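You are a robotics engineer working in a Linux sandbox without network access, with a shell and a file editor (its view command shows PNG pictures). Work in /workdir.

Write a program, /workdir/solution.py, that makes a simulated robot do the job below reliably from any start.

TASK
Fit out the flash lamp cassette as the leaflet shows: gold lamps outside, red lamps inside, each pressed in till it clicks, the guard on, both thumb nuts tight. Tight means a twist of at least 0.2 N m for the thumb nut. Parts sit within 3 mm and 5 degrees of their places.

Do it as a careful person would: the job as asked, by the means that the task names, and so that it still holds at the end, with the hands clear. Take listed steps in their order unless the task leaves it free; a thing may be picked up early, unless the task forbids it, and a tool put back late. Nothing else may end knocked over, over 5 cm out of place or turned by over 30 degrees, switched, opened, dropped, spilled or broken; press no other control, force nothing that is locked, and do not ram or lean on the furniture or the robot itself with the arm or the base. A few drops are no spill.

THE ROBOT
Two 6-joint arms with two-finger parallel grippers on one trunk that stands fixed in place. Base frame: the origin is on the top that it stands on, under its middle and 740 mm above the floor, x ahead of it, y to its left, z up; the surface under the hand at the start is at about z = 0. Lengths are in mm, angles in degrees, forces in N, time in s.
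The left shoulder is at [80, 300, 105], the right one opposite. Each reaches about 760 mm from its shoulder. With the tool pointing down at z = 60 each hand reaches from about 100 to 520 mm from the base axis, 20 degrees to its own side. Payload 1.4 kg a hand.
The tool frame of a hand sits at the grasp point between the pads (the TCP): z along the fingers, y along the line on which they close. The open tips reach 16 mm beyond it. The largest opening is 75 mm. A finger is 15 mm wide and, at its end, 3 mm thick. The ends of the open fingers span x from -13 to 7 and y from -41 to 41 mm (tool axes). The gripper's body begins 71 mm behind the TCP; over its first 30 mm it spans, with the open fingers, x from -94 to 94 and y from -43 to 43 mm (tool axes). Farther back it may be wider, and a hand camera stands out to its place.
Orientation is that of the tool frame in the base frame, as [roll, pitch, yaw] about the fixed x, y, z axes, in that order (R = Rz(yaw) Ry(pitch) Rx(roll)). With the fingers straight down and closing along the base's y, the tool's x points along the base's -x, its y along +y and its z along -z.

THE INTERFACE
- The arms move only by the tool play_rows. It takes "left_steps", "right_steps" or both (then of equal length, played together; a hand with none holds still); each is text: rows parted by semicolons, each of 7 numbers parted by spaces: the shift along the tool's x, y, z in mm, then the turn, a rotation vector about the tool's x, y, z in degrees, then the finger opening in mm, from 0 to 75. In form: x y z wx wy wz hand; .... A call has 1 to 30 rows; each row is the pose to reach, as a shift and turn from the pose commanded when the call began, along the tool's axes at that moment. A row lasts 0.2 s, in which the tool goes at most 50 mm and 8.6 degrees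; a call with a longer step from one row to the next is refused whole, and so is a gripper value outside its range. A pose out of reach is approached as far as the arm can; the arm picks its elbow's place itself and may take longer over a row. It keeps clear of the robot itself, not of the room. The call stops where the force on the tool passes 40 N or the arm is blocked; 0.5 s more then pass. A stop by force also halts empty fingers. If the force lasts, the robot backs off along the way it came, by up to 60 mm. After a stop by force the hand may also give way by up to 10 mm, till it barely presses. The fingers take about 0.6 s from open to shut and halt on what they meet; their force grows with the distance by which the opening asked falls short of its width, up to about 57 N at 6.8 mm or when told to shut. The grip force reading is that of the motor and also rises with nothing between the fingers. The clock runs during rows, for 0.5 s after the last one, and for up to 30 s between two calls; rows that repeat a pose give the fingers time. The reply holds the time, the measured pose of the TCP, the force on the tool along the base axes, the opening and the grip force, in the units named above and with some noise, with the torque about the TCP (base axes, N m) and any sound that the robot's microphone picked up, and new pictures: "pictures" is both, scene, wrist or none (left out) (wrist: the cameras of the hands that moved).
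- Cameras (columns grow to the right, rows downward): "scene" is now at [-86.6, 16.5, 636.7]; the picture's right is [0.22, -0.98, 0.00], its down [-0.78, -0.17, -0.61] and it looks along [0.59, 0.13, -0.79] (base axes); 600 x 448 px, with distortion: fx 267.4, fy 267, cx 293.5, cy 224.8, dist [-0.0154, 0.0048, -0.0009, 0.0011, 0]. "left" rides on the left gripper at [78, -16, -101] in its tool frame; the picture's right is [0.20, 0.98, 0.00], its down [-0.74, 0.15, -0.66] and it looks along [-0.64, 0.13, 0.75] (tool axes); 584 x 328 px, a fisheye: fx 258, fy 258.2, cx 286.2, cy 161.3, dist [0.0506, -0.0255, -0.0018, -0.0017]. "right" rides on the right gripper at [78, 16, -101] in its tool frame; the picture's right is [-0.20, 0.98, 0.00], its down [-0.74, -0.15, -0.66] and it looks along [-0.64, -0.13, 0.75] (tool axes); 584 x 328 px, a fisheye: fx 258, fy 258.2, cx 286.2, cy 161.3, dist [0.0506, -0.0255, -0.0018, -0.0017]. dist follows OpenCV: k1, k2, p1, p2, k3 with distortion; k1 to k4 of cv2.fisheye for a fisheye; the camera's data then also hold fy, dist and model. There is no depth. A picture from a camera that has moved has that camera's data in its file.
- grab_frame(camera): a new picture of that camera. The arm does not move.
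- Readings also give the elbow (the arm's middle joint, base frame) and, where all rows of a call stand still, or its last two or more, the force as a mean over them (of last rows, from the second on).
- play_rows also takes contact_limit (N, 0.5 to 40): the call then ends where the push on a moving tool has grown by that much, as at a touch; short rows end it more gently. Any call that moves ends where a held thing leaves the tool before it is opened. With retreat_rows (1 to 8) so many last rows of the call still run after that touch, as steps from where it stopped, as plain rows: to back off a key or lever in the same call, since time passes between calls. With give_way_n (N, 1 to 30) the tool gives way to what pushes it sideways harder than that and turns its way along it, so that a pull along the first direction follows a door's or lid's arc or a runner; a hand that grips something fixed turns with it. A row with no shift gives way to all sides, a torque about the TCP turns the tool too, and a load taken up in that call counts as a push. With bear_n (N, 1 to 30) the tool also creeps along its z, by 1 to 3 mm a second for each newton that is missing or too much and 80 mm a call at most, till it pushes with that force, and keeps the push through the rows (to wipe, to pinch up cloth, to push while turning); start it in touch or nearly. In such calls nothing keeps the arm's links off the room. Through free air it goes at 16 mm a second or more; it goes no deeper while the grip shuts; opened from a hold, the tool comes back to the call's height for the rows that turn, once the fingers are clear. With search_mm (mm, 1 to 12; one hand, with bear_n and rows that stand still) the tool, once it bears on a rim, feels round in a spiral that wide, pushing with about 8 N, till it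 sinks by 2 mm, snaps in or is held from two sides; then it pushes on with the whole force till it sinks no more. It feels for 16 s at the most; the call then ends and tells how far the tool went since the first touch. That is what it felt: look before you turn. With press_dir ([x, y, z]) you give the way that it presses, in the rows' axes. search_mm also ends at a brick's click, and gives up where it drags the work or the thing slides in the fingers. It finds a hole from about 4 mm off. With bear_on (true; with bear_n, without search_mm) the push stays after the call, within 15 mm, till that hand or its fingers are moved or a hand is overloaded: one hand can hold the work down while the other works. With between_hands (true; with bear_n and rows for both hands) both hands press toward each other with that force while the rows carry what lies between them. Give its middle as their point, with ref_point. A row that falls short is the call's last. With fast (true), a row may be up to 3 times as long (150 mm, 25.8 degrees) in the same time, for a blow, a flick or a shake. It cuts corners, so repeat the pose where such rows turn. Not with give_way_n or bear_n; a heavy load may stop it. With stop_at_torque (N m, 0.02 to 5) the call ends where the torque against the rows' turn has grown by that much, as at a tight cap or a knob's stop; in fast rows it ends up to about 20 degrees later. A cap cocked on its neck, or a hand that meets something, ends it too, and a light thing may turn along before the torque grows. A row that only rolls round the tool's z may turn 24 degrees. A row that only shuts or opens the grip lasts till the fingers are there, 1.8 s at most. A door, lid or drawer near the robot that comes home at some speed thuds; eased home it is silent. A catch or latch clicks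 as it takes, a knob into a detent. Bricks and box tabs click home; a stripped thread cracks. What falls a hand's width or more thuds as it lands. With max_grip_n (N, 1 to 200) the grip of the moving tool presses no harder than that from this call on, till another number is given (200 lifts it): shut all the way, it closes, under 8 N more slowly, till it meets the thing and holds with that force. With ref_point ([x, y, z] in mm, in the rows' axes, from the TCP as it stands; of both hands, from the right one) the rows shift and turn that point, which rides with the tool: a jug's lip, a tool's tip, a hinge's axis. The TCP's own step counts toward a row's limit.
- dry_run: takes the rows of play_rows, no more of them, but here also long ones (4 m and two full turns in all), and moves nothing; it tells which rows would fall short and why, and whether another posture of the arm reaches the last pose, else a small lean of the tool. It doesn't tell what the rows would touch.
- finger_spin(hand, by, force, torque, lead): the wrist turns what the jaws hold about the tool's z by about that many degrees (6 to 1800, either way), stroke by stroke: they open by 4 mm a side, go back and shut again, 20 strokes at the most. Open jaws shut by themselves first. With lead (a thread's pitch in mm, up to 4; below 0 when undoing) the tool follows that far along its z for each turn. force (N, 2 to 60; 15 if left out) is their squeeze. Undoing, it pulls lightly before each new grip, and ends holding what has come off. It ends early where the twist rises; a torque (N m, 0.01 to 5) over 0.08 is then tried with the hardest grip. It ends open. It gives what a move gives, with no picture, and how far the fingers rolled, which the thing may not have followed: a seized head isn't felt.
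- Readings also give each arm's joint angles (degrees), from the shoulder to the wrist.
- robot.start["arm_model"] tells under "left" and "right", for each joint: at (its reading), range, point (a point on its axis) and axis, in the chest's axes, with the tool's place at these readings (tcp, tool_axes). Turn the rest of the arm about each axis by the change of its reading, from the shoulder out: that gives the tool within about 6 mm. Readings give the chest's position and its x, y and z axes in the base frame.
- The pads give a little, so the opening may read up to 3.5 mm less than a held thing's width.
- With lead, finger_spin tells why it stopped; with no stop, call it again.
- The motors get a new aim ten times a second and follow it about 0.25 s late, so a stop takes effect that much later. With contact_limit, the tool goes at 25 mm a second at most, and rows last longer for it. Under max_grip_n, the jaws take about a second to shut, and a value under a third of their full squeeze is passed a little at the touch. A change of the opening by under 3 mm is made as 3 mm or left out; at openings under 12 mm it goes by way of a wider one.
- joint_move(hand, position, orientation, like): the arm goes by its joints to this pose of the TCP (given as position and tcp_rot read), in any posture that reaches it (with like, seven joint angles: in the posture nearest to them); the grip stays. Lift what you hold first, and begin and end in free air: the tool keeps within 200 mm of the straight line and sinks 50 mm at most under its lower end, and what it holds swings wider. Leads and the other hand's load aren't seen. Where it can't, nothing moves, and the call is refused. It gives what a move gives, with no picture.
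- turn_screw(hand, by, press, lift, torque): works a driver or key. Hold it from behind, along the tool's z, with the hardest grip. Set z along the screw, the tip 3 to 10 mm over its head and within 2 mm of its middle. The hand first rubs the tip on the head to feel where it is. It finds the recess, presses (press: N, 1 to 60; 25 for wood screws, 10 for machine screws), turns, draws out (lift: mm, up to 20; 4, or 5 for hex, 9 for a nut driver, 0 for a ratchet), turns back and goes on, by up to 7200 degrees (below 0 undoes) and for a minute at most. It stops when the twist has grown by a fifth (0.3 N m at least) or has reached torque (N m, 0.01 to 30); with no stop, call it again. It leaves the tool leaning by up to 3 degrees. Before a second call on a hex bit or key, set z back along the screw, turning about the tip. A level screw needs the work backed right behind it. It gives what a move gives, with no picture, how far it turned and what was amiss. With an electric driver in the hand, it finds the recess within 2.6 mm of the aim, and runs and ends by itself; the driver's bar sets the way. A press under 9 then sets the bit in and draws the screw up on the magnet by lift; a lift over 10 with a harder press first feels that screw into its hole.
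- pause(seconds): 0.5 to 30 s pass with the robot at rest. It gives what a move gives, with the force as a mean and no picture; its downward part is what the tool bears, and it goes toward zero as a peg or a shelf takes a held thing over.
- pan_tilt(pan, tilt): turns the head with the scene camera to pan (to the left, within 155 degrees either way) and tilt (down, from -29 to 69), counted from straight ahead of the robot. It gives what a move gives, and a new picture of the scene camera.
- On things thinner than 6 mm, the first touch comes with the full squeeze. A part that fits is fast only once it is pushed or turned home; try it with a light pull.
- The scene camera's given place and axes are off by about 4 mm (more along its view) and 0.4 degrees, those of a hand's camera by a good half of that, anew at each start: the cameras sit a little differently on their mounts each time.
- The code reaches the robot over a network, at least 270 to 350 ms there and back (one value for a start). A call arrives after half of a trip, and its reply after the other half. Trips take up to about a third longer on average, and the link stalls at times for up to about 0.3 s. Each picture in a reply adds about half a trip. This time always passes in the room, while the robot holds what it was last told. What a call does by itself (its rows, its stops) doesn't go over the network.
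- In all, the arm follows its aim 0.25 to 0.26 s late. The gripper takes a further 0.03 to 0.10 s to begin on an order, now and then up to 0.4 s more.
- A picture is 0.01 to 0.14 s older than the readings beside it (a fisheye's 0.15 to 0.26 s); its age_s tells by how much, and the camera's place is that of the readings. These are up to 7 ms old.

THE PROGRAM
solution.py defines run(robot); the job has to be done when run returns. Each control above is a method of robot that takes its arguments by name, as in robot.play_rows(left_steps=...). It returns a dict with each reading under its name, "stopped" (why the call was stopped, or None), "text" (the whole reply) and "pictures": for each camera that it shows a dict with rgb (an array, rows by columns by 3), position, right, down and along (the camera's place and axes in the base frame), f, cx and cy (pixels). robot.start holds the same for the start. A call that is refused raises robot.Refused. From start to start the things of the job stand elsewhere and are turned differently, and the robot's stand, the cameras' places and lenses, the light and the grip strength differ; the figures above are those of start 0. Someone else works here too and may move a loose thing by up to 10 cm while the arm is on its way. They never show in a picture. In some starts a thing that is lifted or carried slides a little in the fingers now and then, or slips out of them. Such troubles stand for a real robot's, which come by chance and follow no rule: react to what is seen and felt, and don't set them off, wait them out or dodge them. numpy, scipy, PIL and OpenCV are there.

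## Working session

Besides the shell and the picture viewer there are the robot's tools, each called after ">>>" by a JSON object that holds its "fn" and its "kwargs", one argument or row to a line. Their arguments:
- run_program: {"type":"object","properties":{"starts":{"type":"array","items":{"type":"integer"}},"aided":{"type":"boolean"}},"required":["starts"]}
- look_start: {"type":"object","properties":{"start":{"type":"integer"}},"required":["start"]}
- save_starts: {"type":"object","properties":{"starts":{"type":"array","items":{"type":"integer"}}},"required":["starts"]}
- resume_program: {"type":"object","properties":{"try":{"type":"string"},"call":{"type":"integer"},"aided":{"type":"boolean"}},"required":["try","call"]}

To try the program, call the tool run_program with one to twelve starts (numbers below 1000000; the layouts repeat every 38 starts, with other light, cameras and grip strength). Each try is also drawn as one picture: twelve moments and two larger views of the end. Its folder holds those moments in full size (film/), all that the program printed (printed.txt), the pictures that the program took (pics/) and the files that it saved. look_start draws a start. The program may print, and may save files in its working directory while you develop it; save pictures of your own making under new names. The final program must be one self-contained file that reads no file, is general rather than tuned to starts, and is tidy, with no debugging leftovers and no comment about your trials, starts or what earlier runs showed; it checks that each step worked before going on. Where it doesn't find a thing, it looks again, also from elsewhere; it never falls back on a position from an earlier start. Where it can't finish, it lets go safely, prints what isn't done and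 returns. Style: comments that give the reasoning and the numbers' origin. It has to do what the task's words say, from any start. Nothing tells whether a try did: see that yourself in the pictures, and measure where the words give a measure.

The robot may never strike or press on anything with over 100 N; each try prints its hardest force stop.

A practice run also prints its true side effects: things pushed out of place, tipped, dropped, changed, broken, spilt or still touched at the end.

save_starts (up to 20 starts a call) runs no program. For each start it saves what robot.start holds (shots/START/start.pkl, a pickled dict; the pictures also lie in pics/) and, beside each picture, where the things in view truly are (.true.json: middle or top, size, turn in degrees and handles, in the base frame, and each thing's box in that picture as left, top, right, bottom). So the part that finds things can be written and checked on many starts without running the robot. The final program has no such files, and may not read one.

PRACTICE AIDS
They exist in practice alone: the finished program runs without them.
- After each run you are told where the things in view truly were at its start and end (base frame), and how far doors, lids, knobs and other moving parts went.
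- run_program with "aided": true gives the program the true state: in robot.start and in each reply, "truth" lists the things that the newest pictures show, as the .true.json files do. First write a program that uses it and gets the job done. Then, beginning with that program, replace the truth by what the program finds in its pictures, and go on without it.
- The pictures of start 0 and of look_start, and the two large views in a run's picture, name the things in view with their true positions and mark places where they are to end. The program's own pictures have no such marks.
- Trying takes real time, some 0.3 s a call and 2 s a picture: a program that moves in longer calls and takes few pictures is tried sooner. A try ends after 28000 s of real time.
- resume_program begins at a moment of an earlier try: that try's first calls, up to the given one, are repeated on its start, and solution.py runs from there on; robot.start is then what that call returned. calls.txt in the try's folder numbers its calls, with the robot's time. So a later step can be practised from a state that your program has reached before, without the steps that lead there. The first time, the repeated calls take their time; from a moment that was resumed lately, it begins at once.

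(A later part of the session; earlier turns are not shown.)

```bash
cd /workdir && cat src/k_job.py
```

```text
# ---------------------------------------------------------------- the job

class Job:
    CARRY = 85      # height of a carried part: just over the cassette, so that it cannot fall far
    SINK = 4        # a command this far beyond a touch pushes with 1 to 2 N (the arm gives 2.5 mm per N)

    def __init__(self, robot):
        self.robot, self.estimate = robot, Filter()
        self.mishaps = Trouble, robot.Refused, ValueError       # the last is a sum that has no answer
        self.arms = [Arm(robot, side, self.estimate) for side in ("left", "right")]
        self.bench = Bench(self.estimate, self.arms)
        self.planner, self.cassette = Planner(self.bench, self.arms), self.bench.cassette
        self.parts = [SORTS[kind](self.estimate, kind, self.cassette, place) for kind, place in STEPS]

    # ---- moving

    def travel(self, arm, tool, **options):
        arm.swing(self.planner.route(arm, arm.angles_for(tool)), **options)

    def cruise(self, arm, outward=55):
        """Draw an arm in and turn it outward: out of the other's way and the scene camera's view."""
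        goal = arm.cruise + arm.linkage.senses * [outward * np.sign(arm.linkage.foot[1]), 0, 0, 0, 0, 0]
        if np.abs(goal - arm.angles).max() > 5:
            arm.swing(self.planner.route(arm, goal))

    def make_way(self, worker=None):
        for arm in self.arms:
            if arm is not worker:
                self.cruise(arm)

    def rise(self, arm):
        """Draw back out of touch, then go up to where the arm can travel. A part comes out of the
        cassette only straight up."""
        draw = raised if arm.load and self.bench.on_cassette(arm.load.at()) else backed
        steps = np.linspace(0, Planner.HOVER, 6)
        arm.slide(draw(arm.at(), steps[arm.room(draw(arm.at(), steps)) > 0].max(initial=0)))
        lowest = carry(arm.at(), self.planner.carried(arm))[:, 2].min()
        arm.slide(self.planner.near(arm, raised(arm.at(), max(self.CARRY - 10 - lowest, 0))), 1.0)

    # ---- looking

    def scenery(self):
        return [self.cassette] + [part for part in self.parts if part.holder]

    def look_at(self, arm, tool, back):
        """Take a picture of where the TCP would be at a pose, and tell whether the arm could."""
        lookout = self.planner.lookout(arm, tool, back)
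        if lookout is not None:
            self.make_way(arm)
            self.travel(arm, lookout, opening=75, look=True, may_stop=True)
        return lookout is not None

    def see(self, arm, things, least=0.5):
        """Fit things near their estimated poses in the hand's picture, and give those of which
        the `least` share of the outline fitted. Only they are learned from."""
        view, good = arm.picture(), things
        while good:
            fit = fit_outlines(self.estimate, view, good, things + self.scenery())
            if min(fit.shares.values()) >= least:
                self.estimate.x, self.estimate.cov = fit.x, fit.cov
                break
            good = [thing for thing in good if fit.shares[thing] >= least]
        keep(self, arm, view, things, 'see')  # DEV
        return good

    def best_shape(self, view, piece, hint):
        """The shape in which a piece fits a picture best, and that fit. Upright is tried first,
        and it takes a close fit and a clear lead to overrule that."""
        best = None
        for shape in piece.shapes:
            piece.shape = shape
            fit = fit_outlines(self.estimate, view, [piece], self.scenery(), hint)
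            if best is None or (fit.shares[piece] > 0.8 and fit.votes[piece] > best[1].votes[piece] + 2):
                best = shape, fit
        log('find', piece.kind, '%.2f' % best[1].shares[piece], 'shape', piece.shapes.index(best[0]), best[1].votes[piece])  # DEV
        return best

    def find(self, arm, piece, guesses=0, least=0.6):
        """Search the hand's picture for a piece within 12 cm of its last place, and fit it.
        While the arm's errors are unknown, search under several guesses of them."""
        view, last, hints = arm.picture(), piece.at(), []
        low, high = last[:2, 3] - 120, last[:2, 3] + 120
        anywhere = piece is self.cassette or piece.askew
        heights, count = ((8, 25, 42), 4) if piece.askew else ([0], 2)
        for camera, height in itertools.product(map(view.camera, self.estimate.guesses(guesses)), heights):
            for score, frame in search(view, camera, piece.pattern, piece.level + height, low, high, count):
                if score > piece.least_score and (anywhere or not self.bench.on_cassette(frame)):
                    hints.append((score, inverse(camera) @ piece.alike(frame)))
        hints.sort(key=lambda hint: -hint[0])
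        fitted = [part.at() for part in self.parts if part.done and part.kind == piece.kind]
        best = None
        for _, hint in hints[:4 * count]:
            shape, fit = self.best_shape(view, piece, hint)
            frame = piece.at(fit.x)
            # Of like parts, the one nearest to the last place is meant, but none that is fitted already.
            worth = fit.shares[piece] - apart(frame, last) / 400
            if (fit.shares[piece] >= least and (best is None or worth > best[0])
                    and all(length((frame - other)[:3, 3]) > 8 for other in fitted)):
                best = worth, shape, fit.x, fit.cov
        if best:
            _, piece.shape, self.estimate.x, self.estimate.cov = best
            mark(view, piece, self.scenery())  # DEV
        keep(self, arm, view, [piece], 'find')  # DEV
        return bool(best)

    def falls(self, kind):
        return [Sighting(kind, 1, frame) for part in self.parts if part.kind == kind for frame in part.falls]

    def find_part(self, arm, part):
        """Find a part on the table, or lying on something else if one of its kind has fallen."""
        last = part.at()
        for askew in (True, False) if self.falls(part.kind) else [False]:
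            part.expect(last, askew)
            part.doubt(MOVED)
            if self.find(arm, part, least=0.7 if askew else 0.6):
                log('  askew', askew, carry(part.at(), part.pins).ravel())  # DEV
                if not askew or carry(part.at(), part.pins)[:, 2].max() > part.level + 8:
                    return True
        return False

    def take_stock(self, picture):
        """Note from a picture of the scene camera what is where."""
        axes = np.array([picture["right"], picture["down"], picture["along"]]).T
        camera = pose(picture["position"], Rotation.from_matrix(axes).as_matrix())
        view = View(picture, lambda state: camera, None)
        self.bench.chart(view, camera)
        score, frame = search(view, camera, self.cassette.pattern, 0, (120, -400), (600, 450))[0]
        log('stock: cassette %.2f' % score, frame[:2, 3], 'leaflet %.2f' % self.bench.leaflet_score, self.bench.leaflet[:2, 3])  # DEV
        if self.cassette.frame is None:
            self.cassette.put(frame, SEEN_FROM_AFAR)
        elif score > 0.7 and length(gap(self.cassette.at(), self.cassette.alike(frame)) / SEEN_FROM_AFAR.clip(3)) > 3:
            self.cassette.put(self.cassette.alike(frame), SEEN_FROM_AFAR)
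        kinds = [part.kind for part in self.parts if not part.done]
        self.bench.loose = [sighting for kind in set(kinds)
                            for sighting in self.bench.sight(view, camera, kind, kinds.count(kind) + 1)]
        log('  ', ' '.join('%s %.2f %d,%d' % (kind, score, *frame[:2, 3]) for kind, score, frame in sorted(self.bench.loose, key=lambda s: s.kind)))  # DEV

    def surveys(self):
        """Take stock again and again: ahead, then to either side with that side's arm turned away."""
        pan, tilt = self.robot.start["head pan, tilt"]
        self.bench.seen[:] = False
        for aside in (0, 35, -35):
            for arm in self.arms:
                self.cruise(arm, 105 if aside * arm.linkage.foot[1] > 0 else 55)
            self.take_stock(self.robot.pan_tilt(pan=pan + aside, tilt=tilt)["pictures"]["scene"])
            yield

    def looks(self, part):
        """Sightings of such a part, from one look after another, ever more thorough."""
        kind = part.kind
        yield self.falls(kind)
        for _ in self.surveys():
            yield [sighting for sighting in self.bench.loose if sighting.kind == kind]
        # Only a hand's camera can see behind the cassette and the arms' columns.
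        for spot in self.bench.unseen_spots():
            arm = min(self.arms, key=lambda arm: length(spot - arm.linkage.foot))
            if self.look_at(arm, hand_pose(spot, heading(spot - arm.linkage.foot), 10), 140):
                view = arm.picture()
                log('spot', spot)  # DEV
                keep(self, arm, view, [], 'sweep')  # DEV
                yield self.bench.sight(view, view.camera(self.estimate.x), kind, 2, spot[:2] - 200, spot[:2] + 200)

    def calibrate(self, arm):
        """Learn an arm's errors from three unlike views of the cassette that bear each other out.
        Tell whether it got them."""
        self.make_way(arm)
        before, fitted = (self.estimate.x.copy(), self.estimate.cov.copy()), 0
        for aside, pitch, height, back in 2 * ((0, 10, 200, 140), (-50, 5, 150, 120), (50, 5, 130, 110),
                                               (20, 15, 230, 180), (-20, 0, 170, 110)):
            middle = self.cassette.at()[:3, 3]
            yaw = heading(middle - arm.linkage.foot) + aside
            tool = hand_pose(middle + turn(Z * yaw) @ (-back, 0, height), yaw, pitch)
            self.travel(arm, self.planner.near(arm, tool), settle=True, look=True, may_stop=True)
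            # A true fit of the bare cassette takes in some 0.9 of its outline, one that is
            # half a slot off 0.65 at the most.
            if fitted and self.see(arm, [self.cassette], least=0.66):
                fitted += 1
            else:
                self.estimate.x, self.estimate.cov = (part.copy() for part in before)
                note_op('restore', before)  # DEV
                fitted = int(self.find(arm, self.cassette, guesses=15, least=0.7))
            if fitted == 3:
                return True
        self.estimate.x, self.estimate.cov = before
        return False

    def prepare(self):
        self.take_stock(self.robot.start["pictures"]["scene"])
        for arm in self.arms:
            self.see(arm, arm.fingers)      # tells how the camera sits on its mount
        for arm in self.arms:
            if not (self.calibrate(arm) or any(self.calibrate(arm) for _ in self.surveys())):
                raise Trouble(f"the {arm.side} hand's camera does not make out the cassette")
            log('offsets', self.estimate.x[arm.offsets], 'stand', self.estimate.x[arm.stand], 'mount', self.estimate.x[arm.mount])  # DEV

    # ---- picking up and laying down

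    def fetch(self, part):
        """Find a part of this one's kind and pick it up. Gives the plan for it."""
        def effort(sighting):
            part.expect(sighting.frame)
            return min(self.planner.plan(part, relay=False).cost, 4) - 4 * sighting.score

        tried = []
        for sightings in self.looks(part):
            for sighting in sorted(sightings, key=effort):
                if all(apart(sighting.frame, frame) > 20 for frame in tried):
                    tried.append(sighting.frame)
                    part.expect(sighting.frame)
                    if plan := self.pick(part):
                        return plan
        raise Trouble(f"no {part.name} was found within reach")

    def pick(self, part):
        """Look at a sighted part from close by and grip it. Gives None if it is not to be had."""
        plan = self.planner.plan(part)
        for _ in range(5):
            if plan is NO_PLAN:
                break
            arm, back = plan.arm, 130 if self.bench.on_cassette(part.at()) and not part.askew else 90
            if not (self.look_at(arm, plan.source @ plan.grip, back) and self.find_part(arm, part)):
                break
            arm.stay(opening=part.opening)      # the controller judges poses by the fingers as they are
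            plan = self.planner.allowed_plan(part, arm)
            logplan(part, plan)  # DEV
            if plan.arm is arm:
                if self.grip(part, plan):
                    return plan
                self.planner.shun(plan)
                self.rise(arm)
        return None

    def grip(self, part, plan):
        """Close in on a part that has just been found, and tell whether it is in the jaws."""
        arm = plan.arm
        part.put(plan.source, (SEEN_FROM_AFAR + part.askew * ASKEW).clip(0, 3))
        if plan.home:
            part.place = inverse(self.cassette.at()) @ plan.target
        self.travel(arm, backed(plan.source @ plan.grip, Planner.HOVER), opening=part.opening, settle=True, look=True)
        if not self.see(arm, [part]):
            return False
        arm.slide(raised(part.at() @ plan.grip, 0 if part.askew else -self.SINK), settle=True, free=False)
        arm.stay(opening=0, look=True)
        # On the cassette, the jaws may have caught something that is fixed.
        if abs(arm.width - part.width) > 2.5 or (part.askew and self.held_fast(arm)):
            arm.stay(opening=part.opening)
            return False
        self.bench.loose = self.bench.others(part)
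        if not part.askew:
            # One camera tells depth poorly. So the part is measured in the jaws while it still lies
            # on the table, on which the fingers rest too, unless they are found well above it.
            log('  tips at %.1f' % arm.tips_height())  # DEV
            if arm.tips_height() < 3.5:
                self.estimate.learn(arm.tips_height, 0.3)
            part.put(part.on_table(arm.at() @ inverse(plan.grip)), part.shove)
            self.see(arm, [part], least=0.4)
        in_hand = inverse(plan.grip) if part.askew else inverse(arm.at()) @ part.at()
        part.put(in_hand, part.play, arm, pivot=plan.grip[:3, 3] * (1, 1, 0))
        arm.load, arm.plan = part, plan
        return True

    def held_fast(self, arm):
        """Whether the part in the jaws withstands a light pull: 3 to 4 N, too little to tip the cassette."""
        touch, height = arm.read, arm.read[2, 3]
        arm.slide(raised(arm.at(), 10), free=False)
        if arm.read[2, 3] - height > 4:
            return False
        arm.play([touch] * 3, free=False)
        return True

    def let_go(self, arm, part):
        arm.load = None
        arm.stay(opening=part.opening)
        self.rise(arm)

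    def lay_down(self, part, arm, tool):
        """Lay a held part on the table, with the tool at this pose."""
        self.travel(arm, self.planner.near(arm, raised(tool, self.CARRY - part.level)))
        self.travel(arm, backed(tool, Planner.HOVER))
        arm.slide(raised(tool, -self.SINK), free=False)
        part.put(tool @ part.local(), SEEN_FROM_AFAR)
        self.let_go(arm, part)

    # ---- fitting

    def watch(self, arm, part):
        """Measure a part at the fingers against the cassette. Either may have shifted since the last look."""
        marks = self.cassette.marks()
        part.doubt(part.play)
        self.cassette.doubt([0.2, 0.2, 0, 0, 0, 0.05])
        good = self.see(arm, marks + [part], least=0.45)
        if not set(marks) & set(good):
            self.cassette.doubt(MOVED)
            if not self.find(arm, self.cassette):
                raise Trouble("the cassette is not where it was")
        if part not in good:
            part.doubt(part.slip)
            if not self.see(arm, [part], least=0.4):
                if not arm.load:
                    part.lose()
                raise Trouble(f"the {part.name} is not where it should be")

    def hold_over(self, part, arm, offset):
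        """Move a held part to an offset from its seat, and give how far its pins then are from their aims."""
        arm.slide(pose(offset) @ part.seat() @ inverse(part.local()), settle=True, look=True)
        self.watch(arm, part)
        log('over', offset, part.off_seat().ravel(), 'in hand', gap(inverse(self.dev_grip), part.local()))  # DEV
        return carry(part.at(), part.pins) - carry(pose(offset) @ part.seat(), part.pins)

    def lead_in(self, part, arm):
        """Steer a held part over its seat and let it down into the clips or onto the studs."""
        over = raised(part.seat(), self.CARRY - part.place[2, 3]) @ inverse(part.local())
        self.travel(arm, self.planner.near(arm, over), look=True)
        self.watch(arm, part)
        # What error is left lies along the line of sight, so further tries are aimed off along it.
        for nearer in (0, 2, -2, 4):
            aside = nearer * unit(arm.at()[:3, 0] * (1, 1, 0))
            self.hold_over(part, arm, aside + (part.rim + 12) * Z)
            for _ in range(4):
                if length(self.hold_over(part, arm, aside + (part.rim + 4) * Z)[:, :2]).max() < 0.8:
                    break
            for step in part.way_in:
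                arm.slide(pose(aside) @ part.seat() @ step @ inverse(part.local()), speed=0.25, settle=True, free=False)
            touch = arm.command
            arm.push(touch, 0, 4, look=True)    # enough to bring both its ends down
            part.doubt(part.slip * (0, 0, 0, 0.3, 0.3, 0))      # this may tilt it in the jaws
            self.watch(arm, part)
            log('over', aside - 2 * Z, part.off_seat().ravel(), 'in hand', gap(inverse(self.dev_grip), part.local()))  # DEV
            height = part.off_seat()[:, 2].max()
            arm.push(touch, 4, 0)
            if arm.clicks or height < part.entered:
                return
        raise Trouble(f"the {part.name} stays up on the rim of its place")

    def click_in(self, lamp, arm):
        """Press harder and harder until the clips are heard to take the lamp."""
        touch, force = arm.command, 0
        for harder in range(9, 37, 3):
            if arm.clicks:
                break
            if arm.push(touch, force, harder, may_stop=True)["stopped"]:
                force = 0       # a stop unwinds the arm
                break
            force = harder
        arm.push(touch, force, 0)       # or the hand would dive as the fingers open
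        log('clicked', arm.clicks, 'at', force)  # DEV
        if not arm.clicks and not self.held_fast(arm):
            raise Trouble(f"the {lamp.name} has not clicked in")

    def screw_down(self, nut, plan):
        """Turn a nut on its stud clockwise, stroke by stroke, until it is tight."""
        def tool(angle):
            return about(nut.seat()[:3, 3], -Z * angle) @ nut.seat() @ grip

        def arc(start, end):
            return [arm.aim(tool(angle)) for angle in np.linspace(start, end, int(abs(end - start) / 20) + 2)[1:]]

        arm, loose_grip = plan.arm, raised(plan.grip, -1.5)     # the tips stay 4.5 mm over the guard
        grip = raised(inverse(nut.local()), -self.SINK) if arm.load else loose_grip     # a light push starts the thread
        frictions, twists, probes = [], [0], 0
        for _ in range(int(3600 / plan.sweep)):     # the thread has a little over six turns
            angle, tight = 0, False
            while angle < plan.sweep - 5 and not tight:
                if probes:
                    angle += 5
                    arm.play([arm.command] + [arm.aim(tool(angle))] * 3, opening=0, free=False)
                    twists.append(arm.twist() - np.median(frictions or 0.1))
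                    log('probe', angle, 'twist %.2f' % twists[-1])  # DEV
                    tight = min(twists[-2:]) > 0.3      # 0.2 is asked for, and a reading is good to 0.05
                    probes = 5 if twists[-1] > 0.1 else probes - 1
                elif arm.arrive([arm.command] + arc(angle, plan.sweep), opening=0, free=False,
                                fast=True, stop_at_torque=0.15, may_stop=True)["stopped"]:
                    angle, probes = (heading(tool(0)[:3, 1]) - heading(arm.at()[:3, 1]) + 20) % 360 - 20, 5
                else:
                    angle = plan.sweep
                    frictions.append(arm.twist())
                    log('friction %.2f' % frictions[-1])  # DEV
                if abs(arm.width - nut.width) > 2.5:
                    raise Trouble("the thumb nut is not between the fingers")
            arm.load, grip = None, loose_grip
            nut.put(nut.place, [0.3, 0.3, 4, 0, 0, 0], self.cassette)
            if tight:
                arm.stay(opening=nut.opening, look=True)
            else:
                arm.arrive([arm.command] + arc(angle, 0), opening=nut.opening, fast=True, settle=True, look=True)
            seen = nut in self.see(arm, self.cassette.marks() + [nut])
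            log('nut at %.1f' % nut.local()[2, 3], seen)  # DEV
            if tight and seen and nut.local()[2, 3] > nut.down + 3:
                raise Trouble("the thumb nut binds before it is down on the guard")
            if tight:
                return
        raise Trouble("the thumb nut turns without getting tight")

    def go_back_to(self, nut, plan):
        """Bring the open fingers down round a nut that is on its stud already."""
        self.travel(plan.arm, raised(nut.seat() @ plan.grip, Planner.HOVER), opening=nut.opening, settle=True, look=True)
        self.watch(plan.arm, nut)
        plan.arm.slide(nut.seat() @ plan.grip, settle=True)

    def seat(self, part, plan):
        arm, place = plan.arm, part.place
        self.dev_grip = plan.grip  # DEV
        arm.clicks = 0
        if arm.load:
            self.lead_in(part, arm)
        else:
            self.go_back_to(part, plan)
        if part.kind == "nut":
            self.screw_down(part, plan)
            place = raised(place, part.down - place[2, 3])
        elif part.kind == "guard":
            self.cassette.guard = part
        else:
            self.click_in(part, arm)
        part.put(place, [0.7, 0.7, 0.2, 0.1, 0.1, 0.3], self.cassette)
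        part.done = True
        self.let_go(arm, part)

    def fit(self, part):
        """Fit one part, by way of the table if it lies amiss or no single grip will do.
        After a mishap, begin anew."""
        plan = None
        for _ in range(10):
            try:
                self.back_out(part)
                if part.done:
                    return
                if part.holder is not self.cassette:
                    plan = None
                    plan = self.fetch(part)
                    self.rise(plan.arm)
                if plan.home:
                    return self.seat(part, plan)
                self.lay_down(part, plan.arm, plan.target @ plan.grip)
            except self.mishaps as trouble:
                print(f"Trying again: {trouble}.")
                log('TROUBLE', trouble)  # DEV
                if plan:
                    self.planner.shun(plan)
                else:
                    self.planner.shunned.clear()
        raise Trouble(f"the {part.name} could not be fitted")

    def back_out(self, part):
        """Get the hands clear. If one of them still holds the part, it lays it on the table."""
        for arm in self.arms:
            if arm.load and not self.held_fast(arm):
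                self.rise(arm)
                self.lay_down(part, arm, self.planner.set_down(arm))
            elif arm.load or arm.tips_height() < self.CARRY - 20:
                self.let_go(arm, part)


def run(robot):
    robot = Rec(robot)  # DEV
    job = Job(robot)
    part = job.parts[0]
    try:
        job.prepare()
        for part in job.parts:
            job.fit(part)
            log('DONE', part.name)  # DEV
        print("The cassette is fitted out.")
    except job.mishaps as trouble:
        print(f"Stopped: {trouble}. Not fitted: {', '.join(part.name for part in job.parts if not part.done)}.")
        log('STOPPED', trouble)  # DEV
    try:
        job.back_out(part)
        job.make_way()
    except job.mishaps as trouble:
        print(f"The hands could not be drawn back: {trouble}.")
```

```bash
cd /workdir && cat src/h_parts.py src/i_bench.py
```

```text
# ---------------------------------------------------------------- the parts and their grips

SEEN_FROM_AFAR = np.array([8, 8, 0.3, 0.1, 0.1, 3])     # the scene camera's errors; the table fixes the rest
MOVED = np.array([60, 60, 0, 0, 0, 25])                 # someone may move a thing by up to 10 cm
ASKEW = np.array([0, 0, 25, 5, 10, 0])                  # a fallen part may lie on the cassette or lean on it


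def grip_poses(spots, yaw, pitch, roll, width, level):
    """Tool poses, in a part's frame, with the spots in the middle of the pads and the shut
    fingers' tips on the table, `level` below. The table thus fixes how deep the grip is."""
    tools = hand_pose(np.zeros(3), yaw, pitch, roll)
    # A finger's middle line starts 0.75 mm off the tool's axis at the tip and slants at 0.44.
    middle_line = carry(tools, np.array([[0.75, 0, TIP], [0.75 - 0.44, 0, TIP - 1]]))
    tip, upward = middle_line[:, 0], middle_line[:, 1] - middle_line[:, 0]
    corners = carry(tools, finger_tips(width))
    depth = (spots[:, 2] + level + corners[..., 2].min(1) - tip[:, 2]) / upward[:, 2]
    return pose(spots - tip - depth[:, None] * upward) @ tools


# How to handle a part that lies in one way: the turns that leave it looking the same, the tool
# poses that hold it, their costs, and those that lay it down again, upright or nearer to that.
Rest = namedtuple("Rest", "turns grips costs releases")


class Piece(Thing):
    """A thing of the job. Each sort states, in its own frame:

    level: the frame's height when it lies on the table
    extent: half its length and width, and its top
    turns: the turns that leave it looking the same
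    least_score: a search that scores less has found something else
    """
    level, turns = 0.0, pose(rotation=turn(np.outer([0, 180], Z)))
    askew = False       # whether it lies on something other than the table

    @property
    def shapes(self):
        """The shapes in which it may be found lying."""
        return [self.shape]

    def alike(self, frame):
        """Of the poses that look like this one, the nearest to its own."""
        frames = frame @ self.turns
        return frames[length(gap(self.at(), frames)[:, 3:]).argmin()]


class Cassette(Piece):
    least_score, guard = 0.35, None

    @property
    def pattern(self):
        return "guarded" if self.guard else "cassette"

    def marks(self):
        """What tells its place in a picture: the guard hides most of its edges."""
        return [self, self.guard] if self.guard else [self]

    @property
    def extent(self):
        return 135.0, 104.0, BAR_TOP + STRIP_TOP + NUT_TOP if self.guard else STUD_TOP


class Part(Piece):
    """A piece to be fitted. Each sort also states:

    grips, grip_costs: the ways to hold it, and how much worse each is than the best
    seat_costs: how much worse again each is for seating it
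    width, opening: of the fingers on it, and round it
    shove: how far it may lie off when the jaws have shut on it, as a shift and a turn
    play: how far it may creep in the jaws from one look to the next
    slip: how far it may slide in the jaws and still be held
    rim: how high over its place it first touches the cassette
    entered: a height over its place that it gets below only by the right way in
    pins: the points that have to meet the cassette
    way_in: the poses, from its place, through which it is let down till it touches
    """
    seat_costs, way_in = 0, [pose(-2 * Z)]

    def __init__(self, estimate, kind, cassette, place):
        super().__init__(estimate, kind)
        self.cassette, self.place = cassette, pose(place)
        self.done, self.falls = False, []
        self.rests = {self.shape: Rest(self.turns, self.grips, self.grip_costs, self.grips)}
        self.rests.update(self.toppled_rests())

    def toppled_rests(self):
        """The other ways in which it can lie after a fall, as (shape, rest)."""
        return []

    @property
    def pattern(self):
        return "askew " + self.kind if self.askew else self.kind

    @property
    def shapes(self):
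        return list(self.rests)

    @property
    def upright(self):
        return self.shape is SHAPES[self.kind]

    def on_table(self, frame):
        return flat_pose(*frame[:2, 3], self.level, heading(frame[:3, 0]))

    def expect(self, frame, askew=False):
        """Take it to lie upright at a place that is known only roughly."""
        self.shape, self.askew = SHAPES[self.kind], askew
        self.put(self.on_table(frame), SEEN_FROM_AFAR + askew * ASKEW)

    def lose(self):
        """Take it to have fallen from where it was last."""
        self.expect(self.at())
        self.falls.append(self.at())

    def seat(self):
        return self.cassette.at() @ self.place

    def off_seat(self):
        """How far each of its pins is from where it belongs, in the seat's axes."""
        return carry(inverse(self.seat()) @ self.at(), self.pins) - self.pins

    def corners(self):
        long, wide, top = self.extent
        return grid((-long, 0, long), (-wide, 0, wide), (-self.level, top))


class Lamp(Part):
    level, extent, least_score = CAP_HALF_HEIGHT, (LAMP_HALF, CAP_HALF_WIDTH, CAP_HALF_HEIGHT), 0.45
    width, opening, rim, entered = 11.0, 30.0, 14.0, 5.5    # 2 on the clips, 8 on the wall behind them
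    pins = grid((-98, 98), [0], [0])
    shove, play, slip = np.array([[2, 1, 0.2, 0.2, 0.1, 0.7], [1.5, 0.1, 0.15, 0, 0.2, 0.1], [4, 0.3, 3, 0, 3, 0.5]])
    # The walls leave it 1 mm of play lengthwise, less than the camera's error. So the near cap
    # goes in first and is drawn back against its wall; then the far one follows.
    way_in = [pose((x, 0, z)) @ about(-98 * X, -tilt * Y) for x, z, tilt in ((2, 2, 3.5), (-5.5, 0, 3.5), (-4, -2, 0))]
    # Held off its middle toward the camera, both caps show. The round tube lets the hand lean.
    _back, _pitch, _roll = grid((30, 42, 54, 66), range(-10, 31, 5), range(-24, 25, 6)).T
    grips = grip_poses(tube_axis() - np.outer(_back, X), 0, _pitch, _roll, width, level)
    _lean = ((_pitch - 12) / 25) ** 2 + (_roll / 17) ** 2
    grip_costs = ((_back - 40) / 35) ** 2 + _lean
    # With more lean a finger hides the far cap; held farther back, it tips in the jaws when pressed.
    seat_costs = 3 * ((_lean > 0.75) | (_back > 60))

    @property
    def name(self):
        return self.kind + " lamp"

    def toppled_rests(self):
        # Turned by 75 degrees, well past its caps' edges at 48, it falls onto its underside.
        # The hand leans one way to take it and the other way to let it go.
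        end, back, pitch, lean = grid(ENDS, (30, 42, 54), (0, 10, 20), (24, 30)).T
        for side in ENDS:
            spots = tube_axis(side) - np.outer(end * back, X)
            grips = grip_poses(spots, 90 - 90 * end, pitch, end * side * lean, self.width, self.level)
            releases = raised(about(tube_axis(side), -75 * side * X) @ grips, 5)
            yield lamp_shape(self.kind, side), Rest(pose()[None], grips, ((pitch - 10) / 25) ** 2, releases)


class Guard(Part):
    name = "guard"
    extent, least_score = (135.0, 98.0, HANDLE_TOP), 0.4
    width, opening, rim, entered = 13.7, 40.0, STUD_TOP - BAR_TOP, 4.0
    pins = grid((-STUD_X, STUD_X), [0], [0])
    shove, play, slip = np.array([[1, 2, 0.2, 0.1, 0.1, 0.7], [0.1, 0.7, 0.2, 0.3, 0.3, 0.1], [0.5, 4, 3, 3, 2, 1]])
    # By the handle, between two wires; at its middle it hangs level. A hand that leans across
    # the handle tilts it, but reaches farther: that will do to fetch it nearer.
    _back, _pitch, _roll = grid((0, SLOT_PITCH), range(-10, 31, 4), range(-15, 16, 5)).T
    grips = grip_poses(np.outer(-_back, Y) + 12 * Z, 90, _pitch, _roll, width, 0)
    grip_costs = (_back / 35) ** 2 + ((_pitch - 8) / 25) ** 2 + (_roll / 8) ** 2
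    seat_costs = np.where(_roll == 0, 0, np.inf)


class Nut(Part):
    name = "thumb nut"
    extent, least_score = (NUT_RADIUS, NUT_RADIUS, NUT_TOP), 0.8
    width, opening, rim, entered = 25.6, 44.0, 4.0, 2.0
    turns = pose(rotation=turn(np.outer(np.arange(0, -360, -10), Z)))      # clockwise, as it tightens
    pins, down = np.zeros((1, 3)), BAR_TOP + STRIP_TOP      # down: its height when tight
    shove, play, slip = np.array([[2, 1, 0.2, 0, 0, 0], [0.5, 0.1, 0.15, 0.1, 0.2, 0], [4, 0.5, 3, 1, 4, 0]])
    _pitch = np.arange(-40.0, 41, 5)
    # Fingers that point back lie nearly flat: they hold it as well 8 mm nearer to their tips,
    # and so reach it right beside a column.
    grips = grip_poses(np.outer(8 * ramp(_pitch, 0, -25), X) + NUT_MIDDLE * Z, 0, _pitch, 0, width, 0)
    grip_costs = (_pitch / 22) ** 2

    def toppled_rests(self):
        # It may lean on its collar, stand on its rim or lie on its head. A hand near the table can
        # turn it by 76 degrees, which tips it from its head onto its rim and from there upright.
        # The table: its tilt, the height of its head's middle, the turn back and the height then.
        side, pitch = grid((0, 180), range(-38, 39, 4)).T
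        for tilt, height, back, then in ((45, 13, 45, 12.5), (90, 13.4, 76, 14), (180, 5.5, 76, 14)):
            for yaw in [0] if tilt == 180 else range(0, 360, 60):
                frame, middle = flat_pose(0, 0, 0, yaw), height * Z
                shape = nut_shape(frame @ pose(middle, turn(Y * tilt)) @ pose(-NUT_MIDDLE * Z))
                grips = grip_poses(np.tile(middle, (len(side), 1)), side, pitch, 0, self.width, 0)
                releases = raised(about(middle, -Y * back) @ grips, then - height)
                yield shape, Rest(self.turns if tilt == 180 else pose()[None], frame @ grips, 0 * pitch, releases)


SORTS = {"red": Lamp, "gold": Lamp, "guard": Guard, "nut": Nut}

# The leaflet's steps in its order, with each part's place in the cassette's frame.
# A nut's place is where it rests on the stud's thread, before it is turned.
STEPS = ([("red", (0, SLOT_PITCH * slot, SEAT_Z)) for slot in (0, -1, 1)]
         + [("gold", (0, SLOT_PITCH * slot, SEAT_Z)) for slot in (-2, 2)]
         + [("guard", (0, 0, BAR_TOP))]
         + [("nut", (STUD_X * end, 0, STUD_TOP - Nut.rim)) for end in ENDS])


# ---------------------------------------------------------------- the bench

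Sighting = namedtuple("Sighting", "kind score frame")


def outside(points, frame, extent):
    """How far points are outside an upright box: half its length and width, and its top."""
    local = (points - frame[:3, 3]) @ frame[:3, :3]
    return np.maximum(np.maximum(np.abs(local[..., 0]) - extent[0], np.abs(local[..., 1]) - extent[1]),
                      local[..., 2] - extent[2])


class Bench:
    """What stands and lies on the table, as far as the pictures have told."""

    LOW, HIGH = np.array([0, -680]), np.array([720, 740])   # all that the arms can reach ahead
    CELL = 5

    def __init__(self, estimate, arms):
        self.cassette, self.arms = Cassette(estimate, "cassette"), arms
        self.leaflet, self.leaflet_score = None, 0.0
        self.loose = []
        xs, ys = (np.arange(low, high, self.CELL) for low, high in zip(self.LOW, self.HIGH))
        self.cells = grid(xs, ys, [10]).reshape(len(xs), len(ys), 3)
        self.bare, self.seen = np.zeros((2, len(xs), len(ys)), bool)

    def on_cassette(self, frame):
        return outside(frame[:3, 3], self.cassette.at(), self.cassette.extent) < 0

    def sight(self, view, camera, kind, count, low=LOW, high=HIGH):
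        """The parts of one kind that a picture shows on the table."""
        sort = SORTS[kind]
        found = search(view, camera, kind, sort.level, low, high, count)
        return [Sighting(kind, score, frame) for score, frame in found
                if score > sort.least_score and not self.on_cassette(frame)]

    def chart(self, view, camera):
        """Note the leaflet's place, and where the table is bare."""
        score, frame = search(view, camera, "leaflet", 0, (480, -450), (720, 450), step=4)[0]
        if score > self.leaflet_score:
            self.leaflet, self.leaflet_score = frame, score
        table = cv2.blur(view.plan_view(camera, self.cells[:, 0, 0], self.cells[0, :, 1], 0, "table"), (3, 3))
        self.bare = table > -0.1        # what is out of the picture passes as bare
        self.seen |= table > 0.3

    def unseen_spots(self):
        """Spots about 11 cm apart over the table, those first round which the least has been seen bare."""
        unseen = ~self.seen & (self.clearance(self.cells) > 9)
        spots = np.s_[26:-22:22, 33:-22:22]
        shares = cv2.blur(unseen.astype(np.float32), (23, 23))
        return self.cells[spots].reshape(-1, 3)[np.argsort(-shares[spots].ravel())]

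    def clearance(self, points):
        """How far points are from the table and all that stands on it."""
        distances = [points[..., 2], outside(points, self.cassette.at(), self.cassette.extent)]
        # The head's pole and the arms' columns.
        distances += [length((points - foot)[..., :2]) - 48 for foot in [0, *(arm.foot() for arm in self.arms)]]
        # The leaflet is 420 mm wide and 265 high, and leans back by 28 degrees or more.
        across, front, up = np.moveaxis((points - self.leaflet[:3, 3]) @ self.leaflet[:3, :3], -1, 0)
        distances.append(np.maximum.reduce([np.abs(across) - 220, 0.88 * front + 0.47 * up - 5, up - 265]))
        return np.minimum.reduce(distances)

    def others(self, part):
        """The sightings of all loose parts but this one."""
        return [other for other in self.loose if other.kind != part.kind or apart(other.frame, part.at()) > 25]

    def loose_clearance(self, points, but):
        """How far points are from the loose parts, leaving out the one in hand."""
        distance = np.full(points.shape[:-1], np.inf)
        for kind, _, frame in self.others(but):
            distance = np.minimum(distance, outside(points, frame, SORTS[kind].extent))
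        return distance

    def free_spots(self, part):
        """Poses at which a part can lie with room for the fingers all round it."""
        bare = self.bare | (outside(self.cells, part.at(), part.extent) < 22)     # 22 takes in its shadow
        bare &= (self.loose_clearance(self.cells, part) > 0) & (self.clearance(self.cells) > 9)
        room = cv2.distanceTransform(bare.astype(np.uint8), cv2.DIST_L2, 3) * self.CELL
        yaws = [0] if part.kind == "nut" else range(0, 180, 15)
        x, y, yaw = grid(range(140, 500, 20), range(-400, 520, 20), yaws).T
        spots = pose(np.column_stack([x, y, np.full_like(x, part.level)]), turn(np.outer(yaw, Z)))
        outline = grid(*[np.linspace(-half, half, int(half / 10) + 2) for half in part.extent[:2]], [0])
        rows, columns = np.moveaxis((carry(spots, outline)[..., :2] - self.LOW) / self.CELL, -1, 0)
        return spots[map_coordinates(room, [rows, columns], order=0).min(1) >= 20]
```

```bash
cd /workdir && cat src/j_plan.py src/g_motion.py
```

```text
# ---------------------------------------------------------------- planning

# A move of one part: the tool is at source @ grip when it takes it and at target @ grip when it
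# lets go. The target is the part's seat if `home`, else a stop on the table. `sweep` is the
# angle of one stroke on a nut.
Plan = namedtuple("Plan", "cost arm grip source target home sweep")
NO_PLAN = Plan(np.inf, *[None] * 6)


class Planner:
    """Chooses arms, grips and ways. Costs are about 0 for the best and 1 for the barely possible."""

    HOVER = 25          # the last look before a grip is taken from this far back
    RELAY_COST = 1.5    # for laying a part down on the way and taking it anew

    def __init__(self, bench, arms):
        self.bench, self.arms = bench, arms
        self.shunned = []   # (arm, tool pose, cost) for the poses that have failed or been refused

    def shun(self, plan):
        """Rather take the part in some other way next time."""
        self.shunned.append((plan.arm, plan.source @ plan.grip, 0.5))

    def strain(self, arm, tools, points, opening, part=None):
        """How awkward tool poses are for an arm: infinite where it cannot take them."""
        room = arm.room(tools)
        strain, able = np.full(room.shape, np.inf), room > 2
        if not able.any():
            return strain
        corners = carry(tools[able], points)
        # A few mm too near to its own body is left for the controller to judge.
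        clear = np.minimum(self.bench.clearance(corners).min(-1), arm.own_room(tools[able], opening) + 7)
        cost = np.where(clear > 3, ramp(room[able], 12, 2) ** 2 + ramp(clear, 25, 3) ** 2, np.inf)
        for other, tool, penalty in self.shunned:
            if other is arm:
                cost[length(carry(tools[able], arm.body) - carry(tool, arm.body)).max(-1) < 14] += penalty
        if part is not None:
            # Sightings may be false or some mm off, so loose parts never rule a pose out.
            corners = np.concatenate([corners, carry(tools[able], finger_tips(opening))], 1)
            cost += 2 * ramp(self.bench.loose_clearance(corners, part).min(-1), 12, -5)
        strain[able] = cost
        return strain

    @staticmethod
    def varied(arm, tool, draws, leans, yaws):
        """A pose turned and leaned outward about its TCP, and drawn in toward the arm's column."""
        place = tool[:3, 3]
        out = unit((place - arm.linkage.foot) * (1, 1, 0))
        return (pose(np.outer(-draws, out)) @ about(place, np.outer(leans, np.cross(out, Z)))
                @ about(place, np.outer(yaws, Z)) @ tool)

    def near(self, arm, tool):
        """The pose nearest to this one that the arm takes with ease."""
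        changes = grid(range(-120, 400, 10), range(-20, 50, 4), (-25, -10, 0, 10, 25))
        tools = self.varied(arm, tool, *changes.T)
        cost = length(changes * (1, 3, 3)) + 25 * self.strain(arm, tools, self.carried(arm), arm.width)
        if np.isinf(cost.min()):
            raise Trouble(f"the {arm.side} arm has no room near a pose that it needs")
        return tools[cost.argmin()]

    def lookout(self, arm, tool, back):
        """A pose, as like this one as may be, from which the open hand's camera has the place of
        its TCP in full view: `back` beyond the fingers, and somewhat ahead or aside. None if there is none."""
        leans, yaws, ahead, aside = grid(range(-40, 50, 10), range(-120, 121, 15), (0, 40), range(-120, 121, 40)).T
        tools = self.varied(arm, tool, 0 * leans, leans, yaws) @ pose(np.column_stack([ahead, aside, 0 * ahead]))
        tools = backed(tools, back)
        cost = ((leans / 30) ** 2 + (yaws / 60) ** 2 - ahead / 200 + (aside / 80) ** 2
                + 2 * self.strain(arm, tools, np.concatenate([arm.body, finger_tips(75)]), 75))
        return tools[cost.argmin()] if np.isfinite(cost.min()) else None

    @staticmethod
    def carried(arm):
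        load = carry(arm.load.local(), arm.load.corners()) if arm.load else np.zeros((0, 3))
        return np.concatenate([arm.body, finger_tips(arm.width), load])

    def route(self, arm, goal):
        """Postures that lead to a goal posture: straight, or drawn in to pass what is in the way."""
        first, last = (np.r_[angles[0], arm.cruise[1:5], angles[5]] for angles in (arm.angles, goal))
        routes, lacks = [[goal], [last, goal], [first, goal], [first, last, goal]], []
        for postures in routes:
            path = arm.joint_path(postures)
            corners = carry(arm.at(angles=path), self.carried(arm))
            clear = np.array([self.bench.clearance(corners).min(-1), arm.linkage.own_room(path, arm.width),
                              corners[..., 2].min(-1) - 20])        # loose parts are 20 mm high at the most
            # The way may be as tight as its ends are, but no tighter.
            lacks.append((clear[:, [0, -1]].min(1).clip(max=18) - clear.min(1)).max())
            if lacks[-1] < 2:
                break
        return routes[np.argmin(lacks)]

    def holds(self, arm, part, frames, grips, rise=0):
        """The strain of holding a part at these poses, by pose and grip, and of getting there:
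        down by `rise`, or else along the fingers."""
        tools = frames[..., None, :, :] @ grips
        before = raised(tools, rise) if rise else backed(tools, self.HOVER)
        return np.maximum(self.strain(arm, tools, arm.body, part.opening, part),
                          self.strain(arm, before, arm.body, part.opening))

    def seatings(self, arm, part):
        """The cost of seating a part and the sweep of its strokes, by turn and grip."""
        strain = self.holds(arm, part, part.seat() @ part.turns, part.grips, part.rim + 20) + part.seat_costs
        if part.kind != "nut":
            return strain, np.zeros(strain.shape)
        # A nut takes six turns, so long strokes are worth a lot. Its `turns` are 10 degrees apart.
        steps = np.arange(5, 20)
        total = np.cumsum([np.roll(strain, -step, 0) for step in range(20)], 0)[steps]
        costs = (total + 19) / steps[:, None, None] - 1
        return costs.min(0), 10.0 * steps[costs.argmin(0)]

    def plan(self, part, relay=True, rather=None):
        """The best next move for a part that lies on the table. `rather` is an arm that is there already."""
        rest = part.rests[part.shape]
        takes = {arm: self.holds(arm, part, part.at() @ rest.turns, rest.grips) + 0.5 * (arm is not rather)
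                 for arm in self.arms}
        seatings = {arm: self.seatings(arm, part) for arm in self.arms}
        plans = [NO_PLAN]
        for arm, (seating, sweeps) in seatings.items() if part.upright and not part.askew else ():
            costs = takes[arm].min(0) + seating.min(0) + part.grip_costs
            grip = costs.argmin()
            source, target = takes[arm][:, grip].argmin(), seating[:, grip].argmin()
            plans.append(Plan(costs[grip], arm, part.grips[grip], part.at() @ part.turns[source],
                              part.seat() @ part.turns[target], True, sweeps[target, grip]))
        if relay and min(plan.cost for plan in plans) > self.RELAY_COST + 1:
            plans += self.relays(part, takes, seatings)
        return min(plans, key=lambda plan: plan.cost)

    def allowed_plan(self, part, arm):
        """The best plan, now that an arm is over the part. Only the controller knows just how far
        it keeps the arms from the robot's body, so it is asked: first with some mm to spare."""
        known = len(self.shunned)
        for spare in (5, 2, 0):
            del self.shunned[known:]
            for _ in range(20):
                plan = self.plan(part, rather=arm)
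                if plan is NO_PLAN:
                    break
                take = plan.source @ plan.grip
                stroke = part.turns[np.linspace(0, plan.sweep / 10, 1 + int(plan.sweep / 20)).astype(int)]
                if plan.arm is not arm or (self.allows(arm, backed(take, self.HOVER), take[None], spare)
                                           and self.allows(arm, raised(plan.target @ plan.grip, self.HOVER),
                                                           plan.target @ stroke @ plan.grip, spare)):
                    return plan
        return NO_PLAN

    def allows(self, arm, first, tools, spare):
        """Whether the arm would travel to the first pose and go on to the others, even if these were
        `spare` nearer to its column. If not, the pose at fault is shunned."""
        way = arm.linkage.forward(arm.joint_path(self.route(arm, arm.angles_for(first)))[4::5])
        nearer = pose(spare * unit((arm.foot() - first[:3, 3]) * (1, 1, 0)))
        row = arm.first_short([*way, *map(arm.aim, nearer @ tools)])
        if row is not None:
            self.shunned.append((arm, tools[max(row - len(way), 0)], np.inf))
            log('  refused row', row, 'of', len(way), '+', len(tools), 'spare', spare, tools[0][:3, 3], arm.own_room(tools[:1], arm.width))  # DEV
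        return row is None

    def set_down(self, arm):
        """The tool pose that lays the part in hand on a free spot nearby, or else back where it lay."""
        part = arm.load
        frames = (self.bench.free_spots(part)[:, None] @ part.turns[::3 if part.kind == "nut" else 1]).reshape(-1, 4, 4)
        frames = np.concatenate([frames, [arm.plan.source]])
        costs = self.holds(arm, part, frames, arm.plan.grip[None])[:, 0] + apart(frames, arm.plan.source) / 300
        costs[-1] = 10
        return frames[costs.argmin()] @ arm.plan.grip

    def relays(self, part, takes, seatings):
        """For each arm, the best move to a stop on the table from which one of them can seat the part."""
        spots = self.bench.free_spots(part)
        spots = spots[::len(spots) // 120 + 1]      # that many are choice enough
        if not len(spots):
            return []
        rest, frames = part.rests[part.shape], spots[:, None] @ part.turns
        stops = {arm: self.holds(arm, part, frames, part.grips) for arm in self.arms}
        onward = np.min([(stops[arm].min(1) + seatings[arm][0].min(0) + part.grip_costs).min(1)
                         for arm in self.arms], 0)
        onward += (apart(spots, part.at()) + apart(spots, part.seat())) / 2000
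        plans = []
        for arm in self.arms:
            leaves = stops[arm] if part.upright else self.holds(arm, part, frames, rest.releases)
            # Laying a part down takes no exact grip, so the grip counts half.
            costs = takes[arm].min(0) + leaves.min(1) + rest.costs / 2 + onward[:, None] + self.RELAY_COST
            spot, grip = np.unravel_index(costs.argmin(), costs.shape)
            source = part.at() @ rest.turns[takes[arm][:, grip].argmin()]
            target = frames[spot, leaves[spot, :, grip].argmin()] @ rest.releases[grip] @ inverse(rest.grips[grip])
            plans.append(Plan(costs[spot, grip], arm, rest.grips[grip], source, target, False, 0))
        return plans


class Arm(ArmErrors):
    """Moves one arm to true poses."""

    ROW_MM, ROW_DEGREES, MOST_ROWS = 45.0, 8.0, 30      # a little inside play_rows' limits
    STIFFNESS = np.array([1.4, 1.4, 1.4, 0.17, 0.17, 0.17])     # N m per degree, from force and joint readings

    def __init__(self, robot, side, estimate):
        super().__init__(robot.start, side, estimate)
        self.robot, self.opening = robot, 75.0
        self.note(robot.start)
        self.command, self.reply = self.read, robot.start
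        self.load, self.plan, self.clicks = None, None, 0
        # The hand's corners in the tool's axes: those of the gripper's body and of the camera's case.
        self.body = np.concatenate([grid((-94, -45, 5), (-43, 43), [-71]),
                                    carry(nudge(MOUNTS[side]), grid((-21, 21), (-21, 21), (-23, 0)))])
        # Joint angles from which the base can turn freely, high over all that lies on the table.
        self.cruise = self.linkage.solve(hand_pose(self.linkage.foot + (300, 0, 135), 0, 10))

    def angles_for(self, tool):
        """The joint readings at which the tool truly is at this pose."""
        x = self.estimate.x
        angles = self.linkage.solve(inverse(self._stand(x)) @ tool)
        if np.isnan(angles).any():
            raise Trouble(f"a pose is out of the {self.side} arm's reach")
        angles -= x[self.offsets] + x[self.sag] * self.linkage.weight_torques(angles)
        keep = np.exp(-length(angles - self.angles) / 60)
        finer = self.linkage.solve(self.linkage.forward(angles) @ inverse(nudge(keep * x[self.slack])))
        return np.where(np.isnan(finer).any(), angles, finer)

    def aim(self, tool):
        """The read pose to command for a true pose."""
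        return self.linkage.forward(self.angles_for(tool))

    def postures(self, tools):
        """The true and, roughly, the read joint angles at these poses. Both count where room is
        short: the controller's limits go by the readings, while stops and bodies do not."""
        x = self.estimate.x
        angles = self.linkage.solve(inverse(self._stand(x)) @ tools)
        return np.array([angles, angles - x[self.offsets]])

    def room(self, tools):
        return self.linkage.room(self.postures(tools)).min(0)

    def own_room(self, tools, opening):
        true, read = self.linkage.own_room(self.postures(tools), opening)
        return np.minimum(true + 10, read)      # the controller keeps at least that much to spare

    def _rows(self, poses):
        return {self.side + "_steps": "; ".join(
            " ".join(f"{value:.2f}" for value in (*row, self.opening)) for row in gap(self.command, np.array(poses)))}

    def first_short(self, poses):
        """The number of the first read pose that the controller would not reach, or None."""
        short = re.search(r"fall short: row (\d+)", self.robot.dry_run(**self._rows(poses))["text"])
        return short and int(short[1]) - 1

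    def play(self, poses, opening=None, look=False, free=True, may_stop=False, **options):
        """Play read poses as rows, and give the last reply.

        Rows count from the commanded pose, which is not reported. While the tool is `free`,
        we take that pose to lie most of the way to the reading: then the next move also undoes
        most of this one's lag. In touch, that would only make it push harder each time."""
        self.opening = self.opening if opening is None else opening
        for first in range(0, len(poses), self.MOST_ROWS):
            part = poses[first:first + self.MOST_ROWS]
            last = first + self.MOST_ROWS >= len(poses)
            self.reply = self.robot.play_rows(
                pictures="wrist" if look and last else "none", **self._rows(part), **options)
            self.note(self.reply, part[-1])
            lag = gap(self.read, part[-1])
            short = "out of reach" in self.reply["text"] and (length(lag[:3]) > 10 or length(lag[3:]) > 4)
            mishap = self.reply["stopped"] or (free and short and "short of its goal")
            trust = 0.0 if mishap else 0.3 if last and free else 1.0
            self.command = self.read @ nudge(trust * lag)
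            self.clicks += "snap" in str(self.reply.get("heard"))
            trace(self, len(part), options)  # DEV
            if mishap:
                break
        if self.load and (self.width < self.load.width - 4 or "left the tool" in (self.reply["stopped"] or "")):
            part, self.load = self.load, None
            part.lose()
            raise Trouble(f"the {part.name} has slipped out of the fingers")
        if mishap and not may_stop:
            raise Trouble(f"the {self.side} arm was {mishap}")
        return self.reply

    def rows_along(self, poses, speed):
        """Rows that follow a finely given path, as fast as allowed, easing in and out."""
        steps = gap(poses[:-1], poses[1:])
        cost = np.cumsum(np.maximum(length(steps[:, :3]) / self.ROW_MM, length(steps[:, 3:]) / self.ROW_DEGREES))
        pace = np.r_[0.5, np.ones(int(cost[-1] / speed)), 0.5]
        marks = np.cumsum(pace) / pace.sum() * cost[-1]
        places = np.interp(marks, np.r_[0, cost], np.arange(len(poses)))
        before = np.minimum(places.astype(int), len(steps) - 1)
        return list(poses[before] @ nudge(steps[before] * (places - before)[:, None]))

    def arrive(self, rows, settle=False, **options):
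        """Play rows and come to rest. Friction holds the joints up to half a degree short.
        To `settle`, a fading shake lets them creep to the command, to about 0.5 mm at the tool."""
        shake = 0.6 * np.linspace(1, 0.15, 8) * np.resize([1, -1], 8)
        shaken = self.linkage.forward(self.linkage.solve(rows[-1]) + np.outer(shake, [1, 1, -1, 1, 1, 1]))
        return self.play(rows + list(shaken) * settle + [rows[-1]] * 2, **options)

    def slide(self, tool, speed=0.5, **options):
        """Go in a straight line."""
        steps = np.linspace(0, 1, 12)[:, None] * gap(self.command, self.aim(tool))
        return self.arrive(self.rows_along(self.command @ nudge(steps), speed), **options)

    def joint_path(self, postures):
        postures = [self.angles, *postures]
        return np.concatenate([np.linspace(a, b, 25) for a, b in zip(postures, postures[1:])])

    def swing(self, postures, **options):
        """Go by the joints through the postures."""
        poses = self.linkage.forward(self.joint_path(postures))
        poses[0] = self.command
        return self.arrive(self.rows_along(poses, 1.0), **options)

    def stay(self, rows=3, **options):
        return self.play([self.command] * rows, free=False, **options)

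    def push(self, touch, start, end, **options):
        """Go from one downward force to another. `touch` is the command that barely touches.

        Each joint is a spring, so each is wound by its share of the force. A command that only went
        deeper would bend the soft wrist and pry sideways; this one also unwinds to a known pose."""
        angles = self.linkage.solve(touch)
        points, axes = self.linkage.joint_lines(angles)
        levers = (np.cross(touch[:3, 3] - points, -Z) * axes).sum(1) / 1000
        forces = np.linspace(start, end, int(abs(end - start) / 4) + 2)[1:]
        rows = self.linkage.forward(angles + np.outer(forces, levers / self.STIFFNESS))
        return self.arrive(list(rows), free=False, **options)

    def twist(self):
        """The torque in N m against a clockwise turn. It is taken about the tool's z, where the
        roll joint alone bears it: the other joints' friction would swamp it."""
        return -float(np.array(self.reply[self.side + "_torque"]) @ self.read[:3, 2])

    def picture(self):
        """The hand camera's view, from the last reply if that has one."""
        pictures = self.reply.get("pictures") or {}
        if self.side not in pictures:
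            pictures = self.robot.grab_frame(camera=self.side)["pictures"]
        return self.view(pictures[self.side])
```

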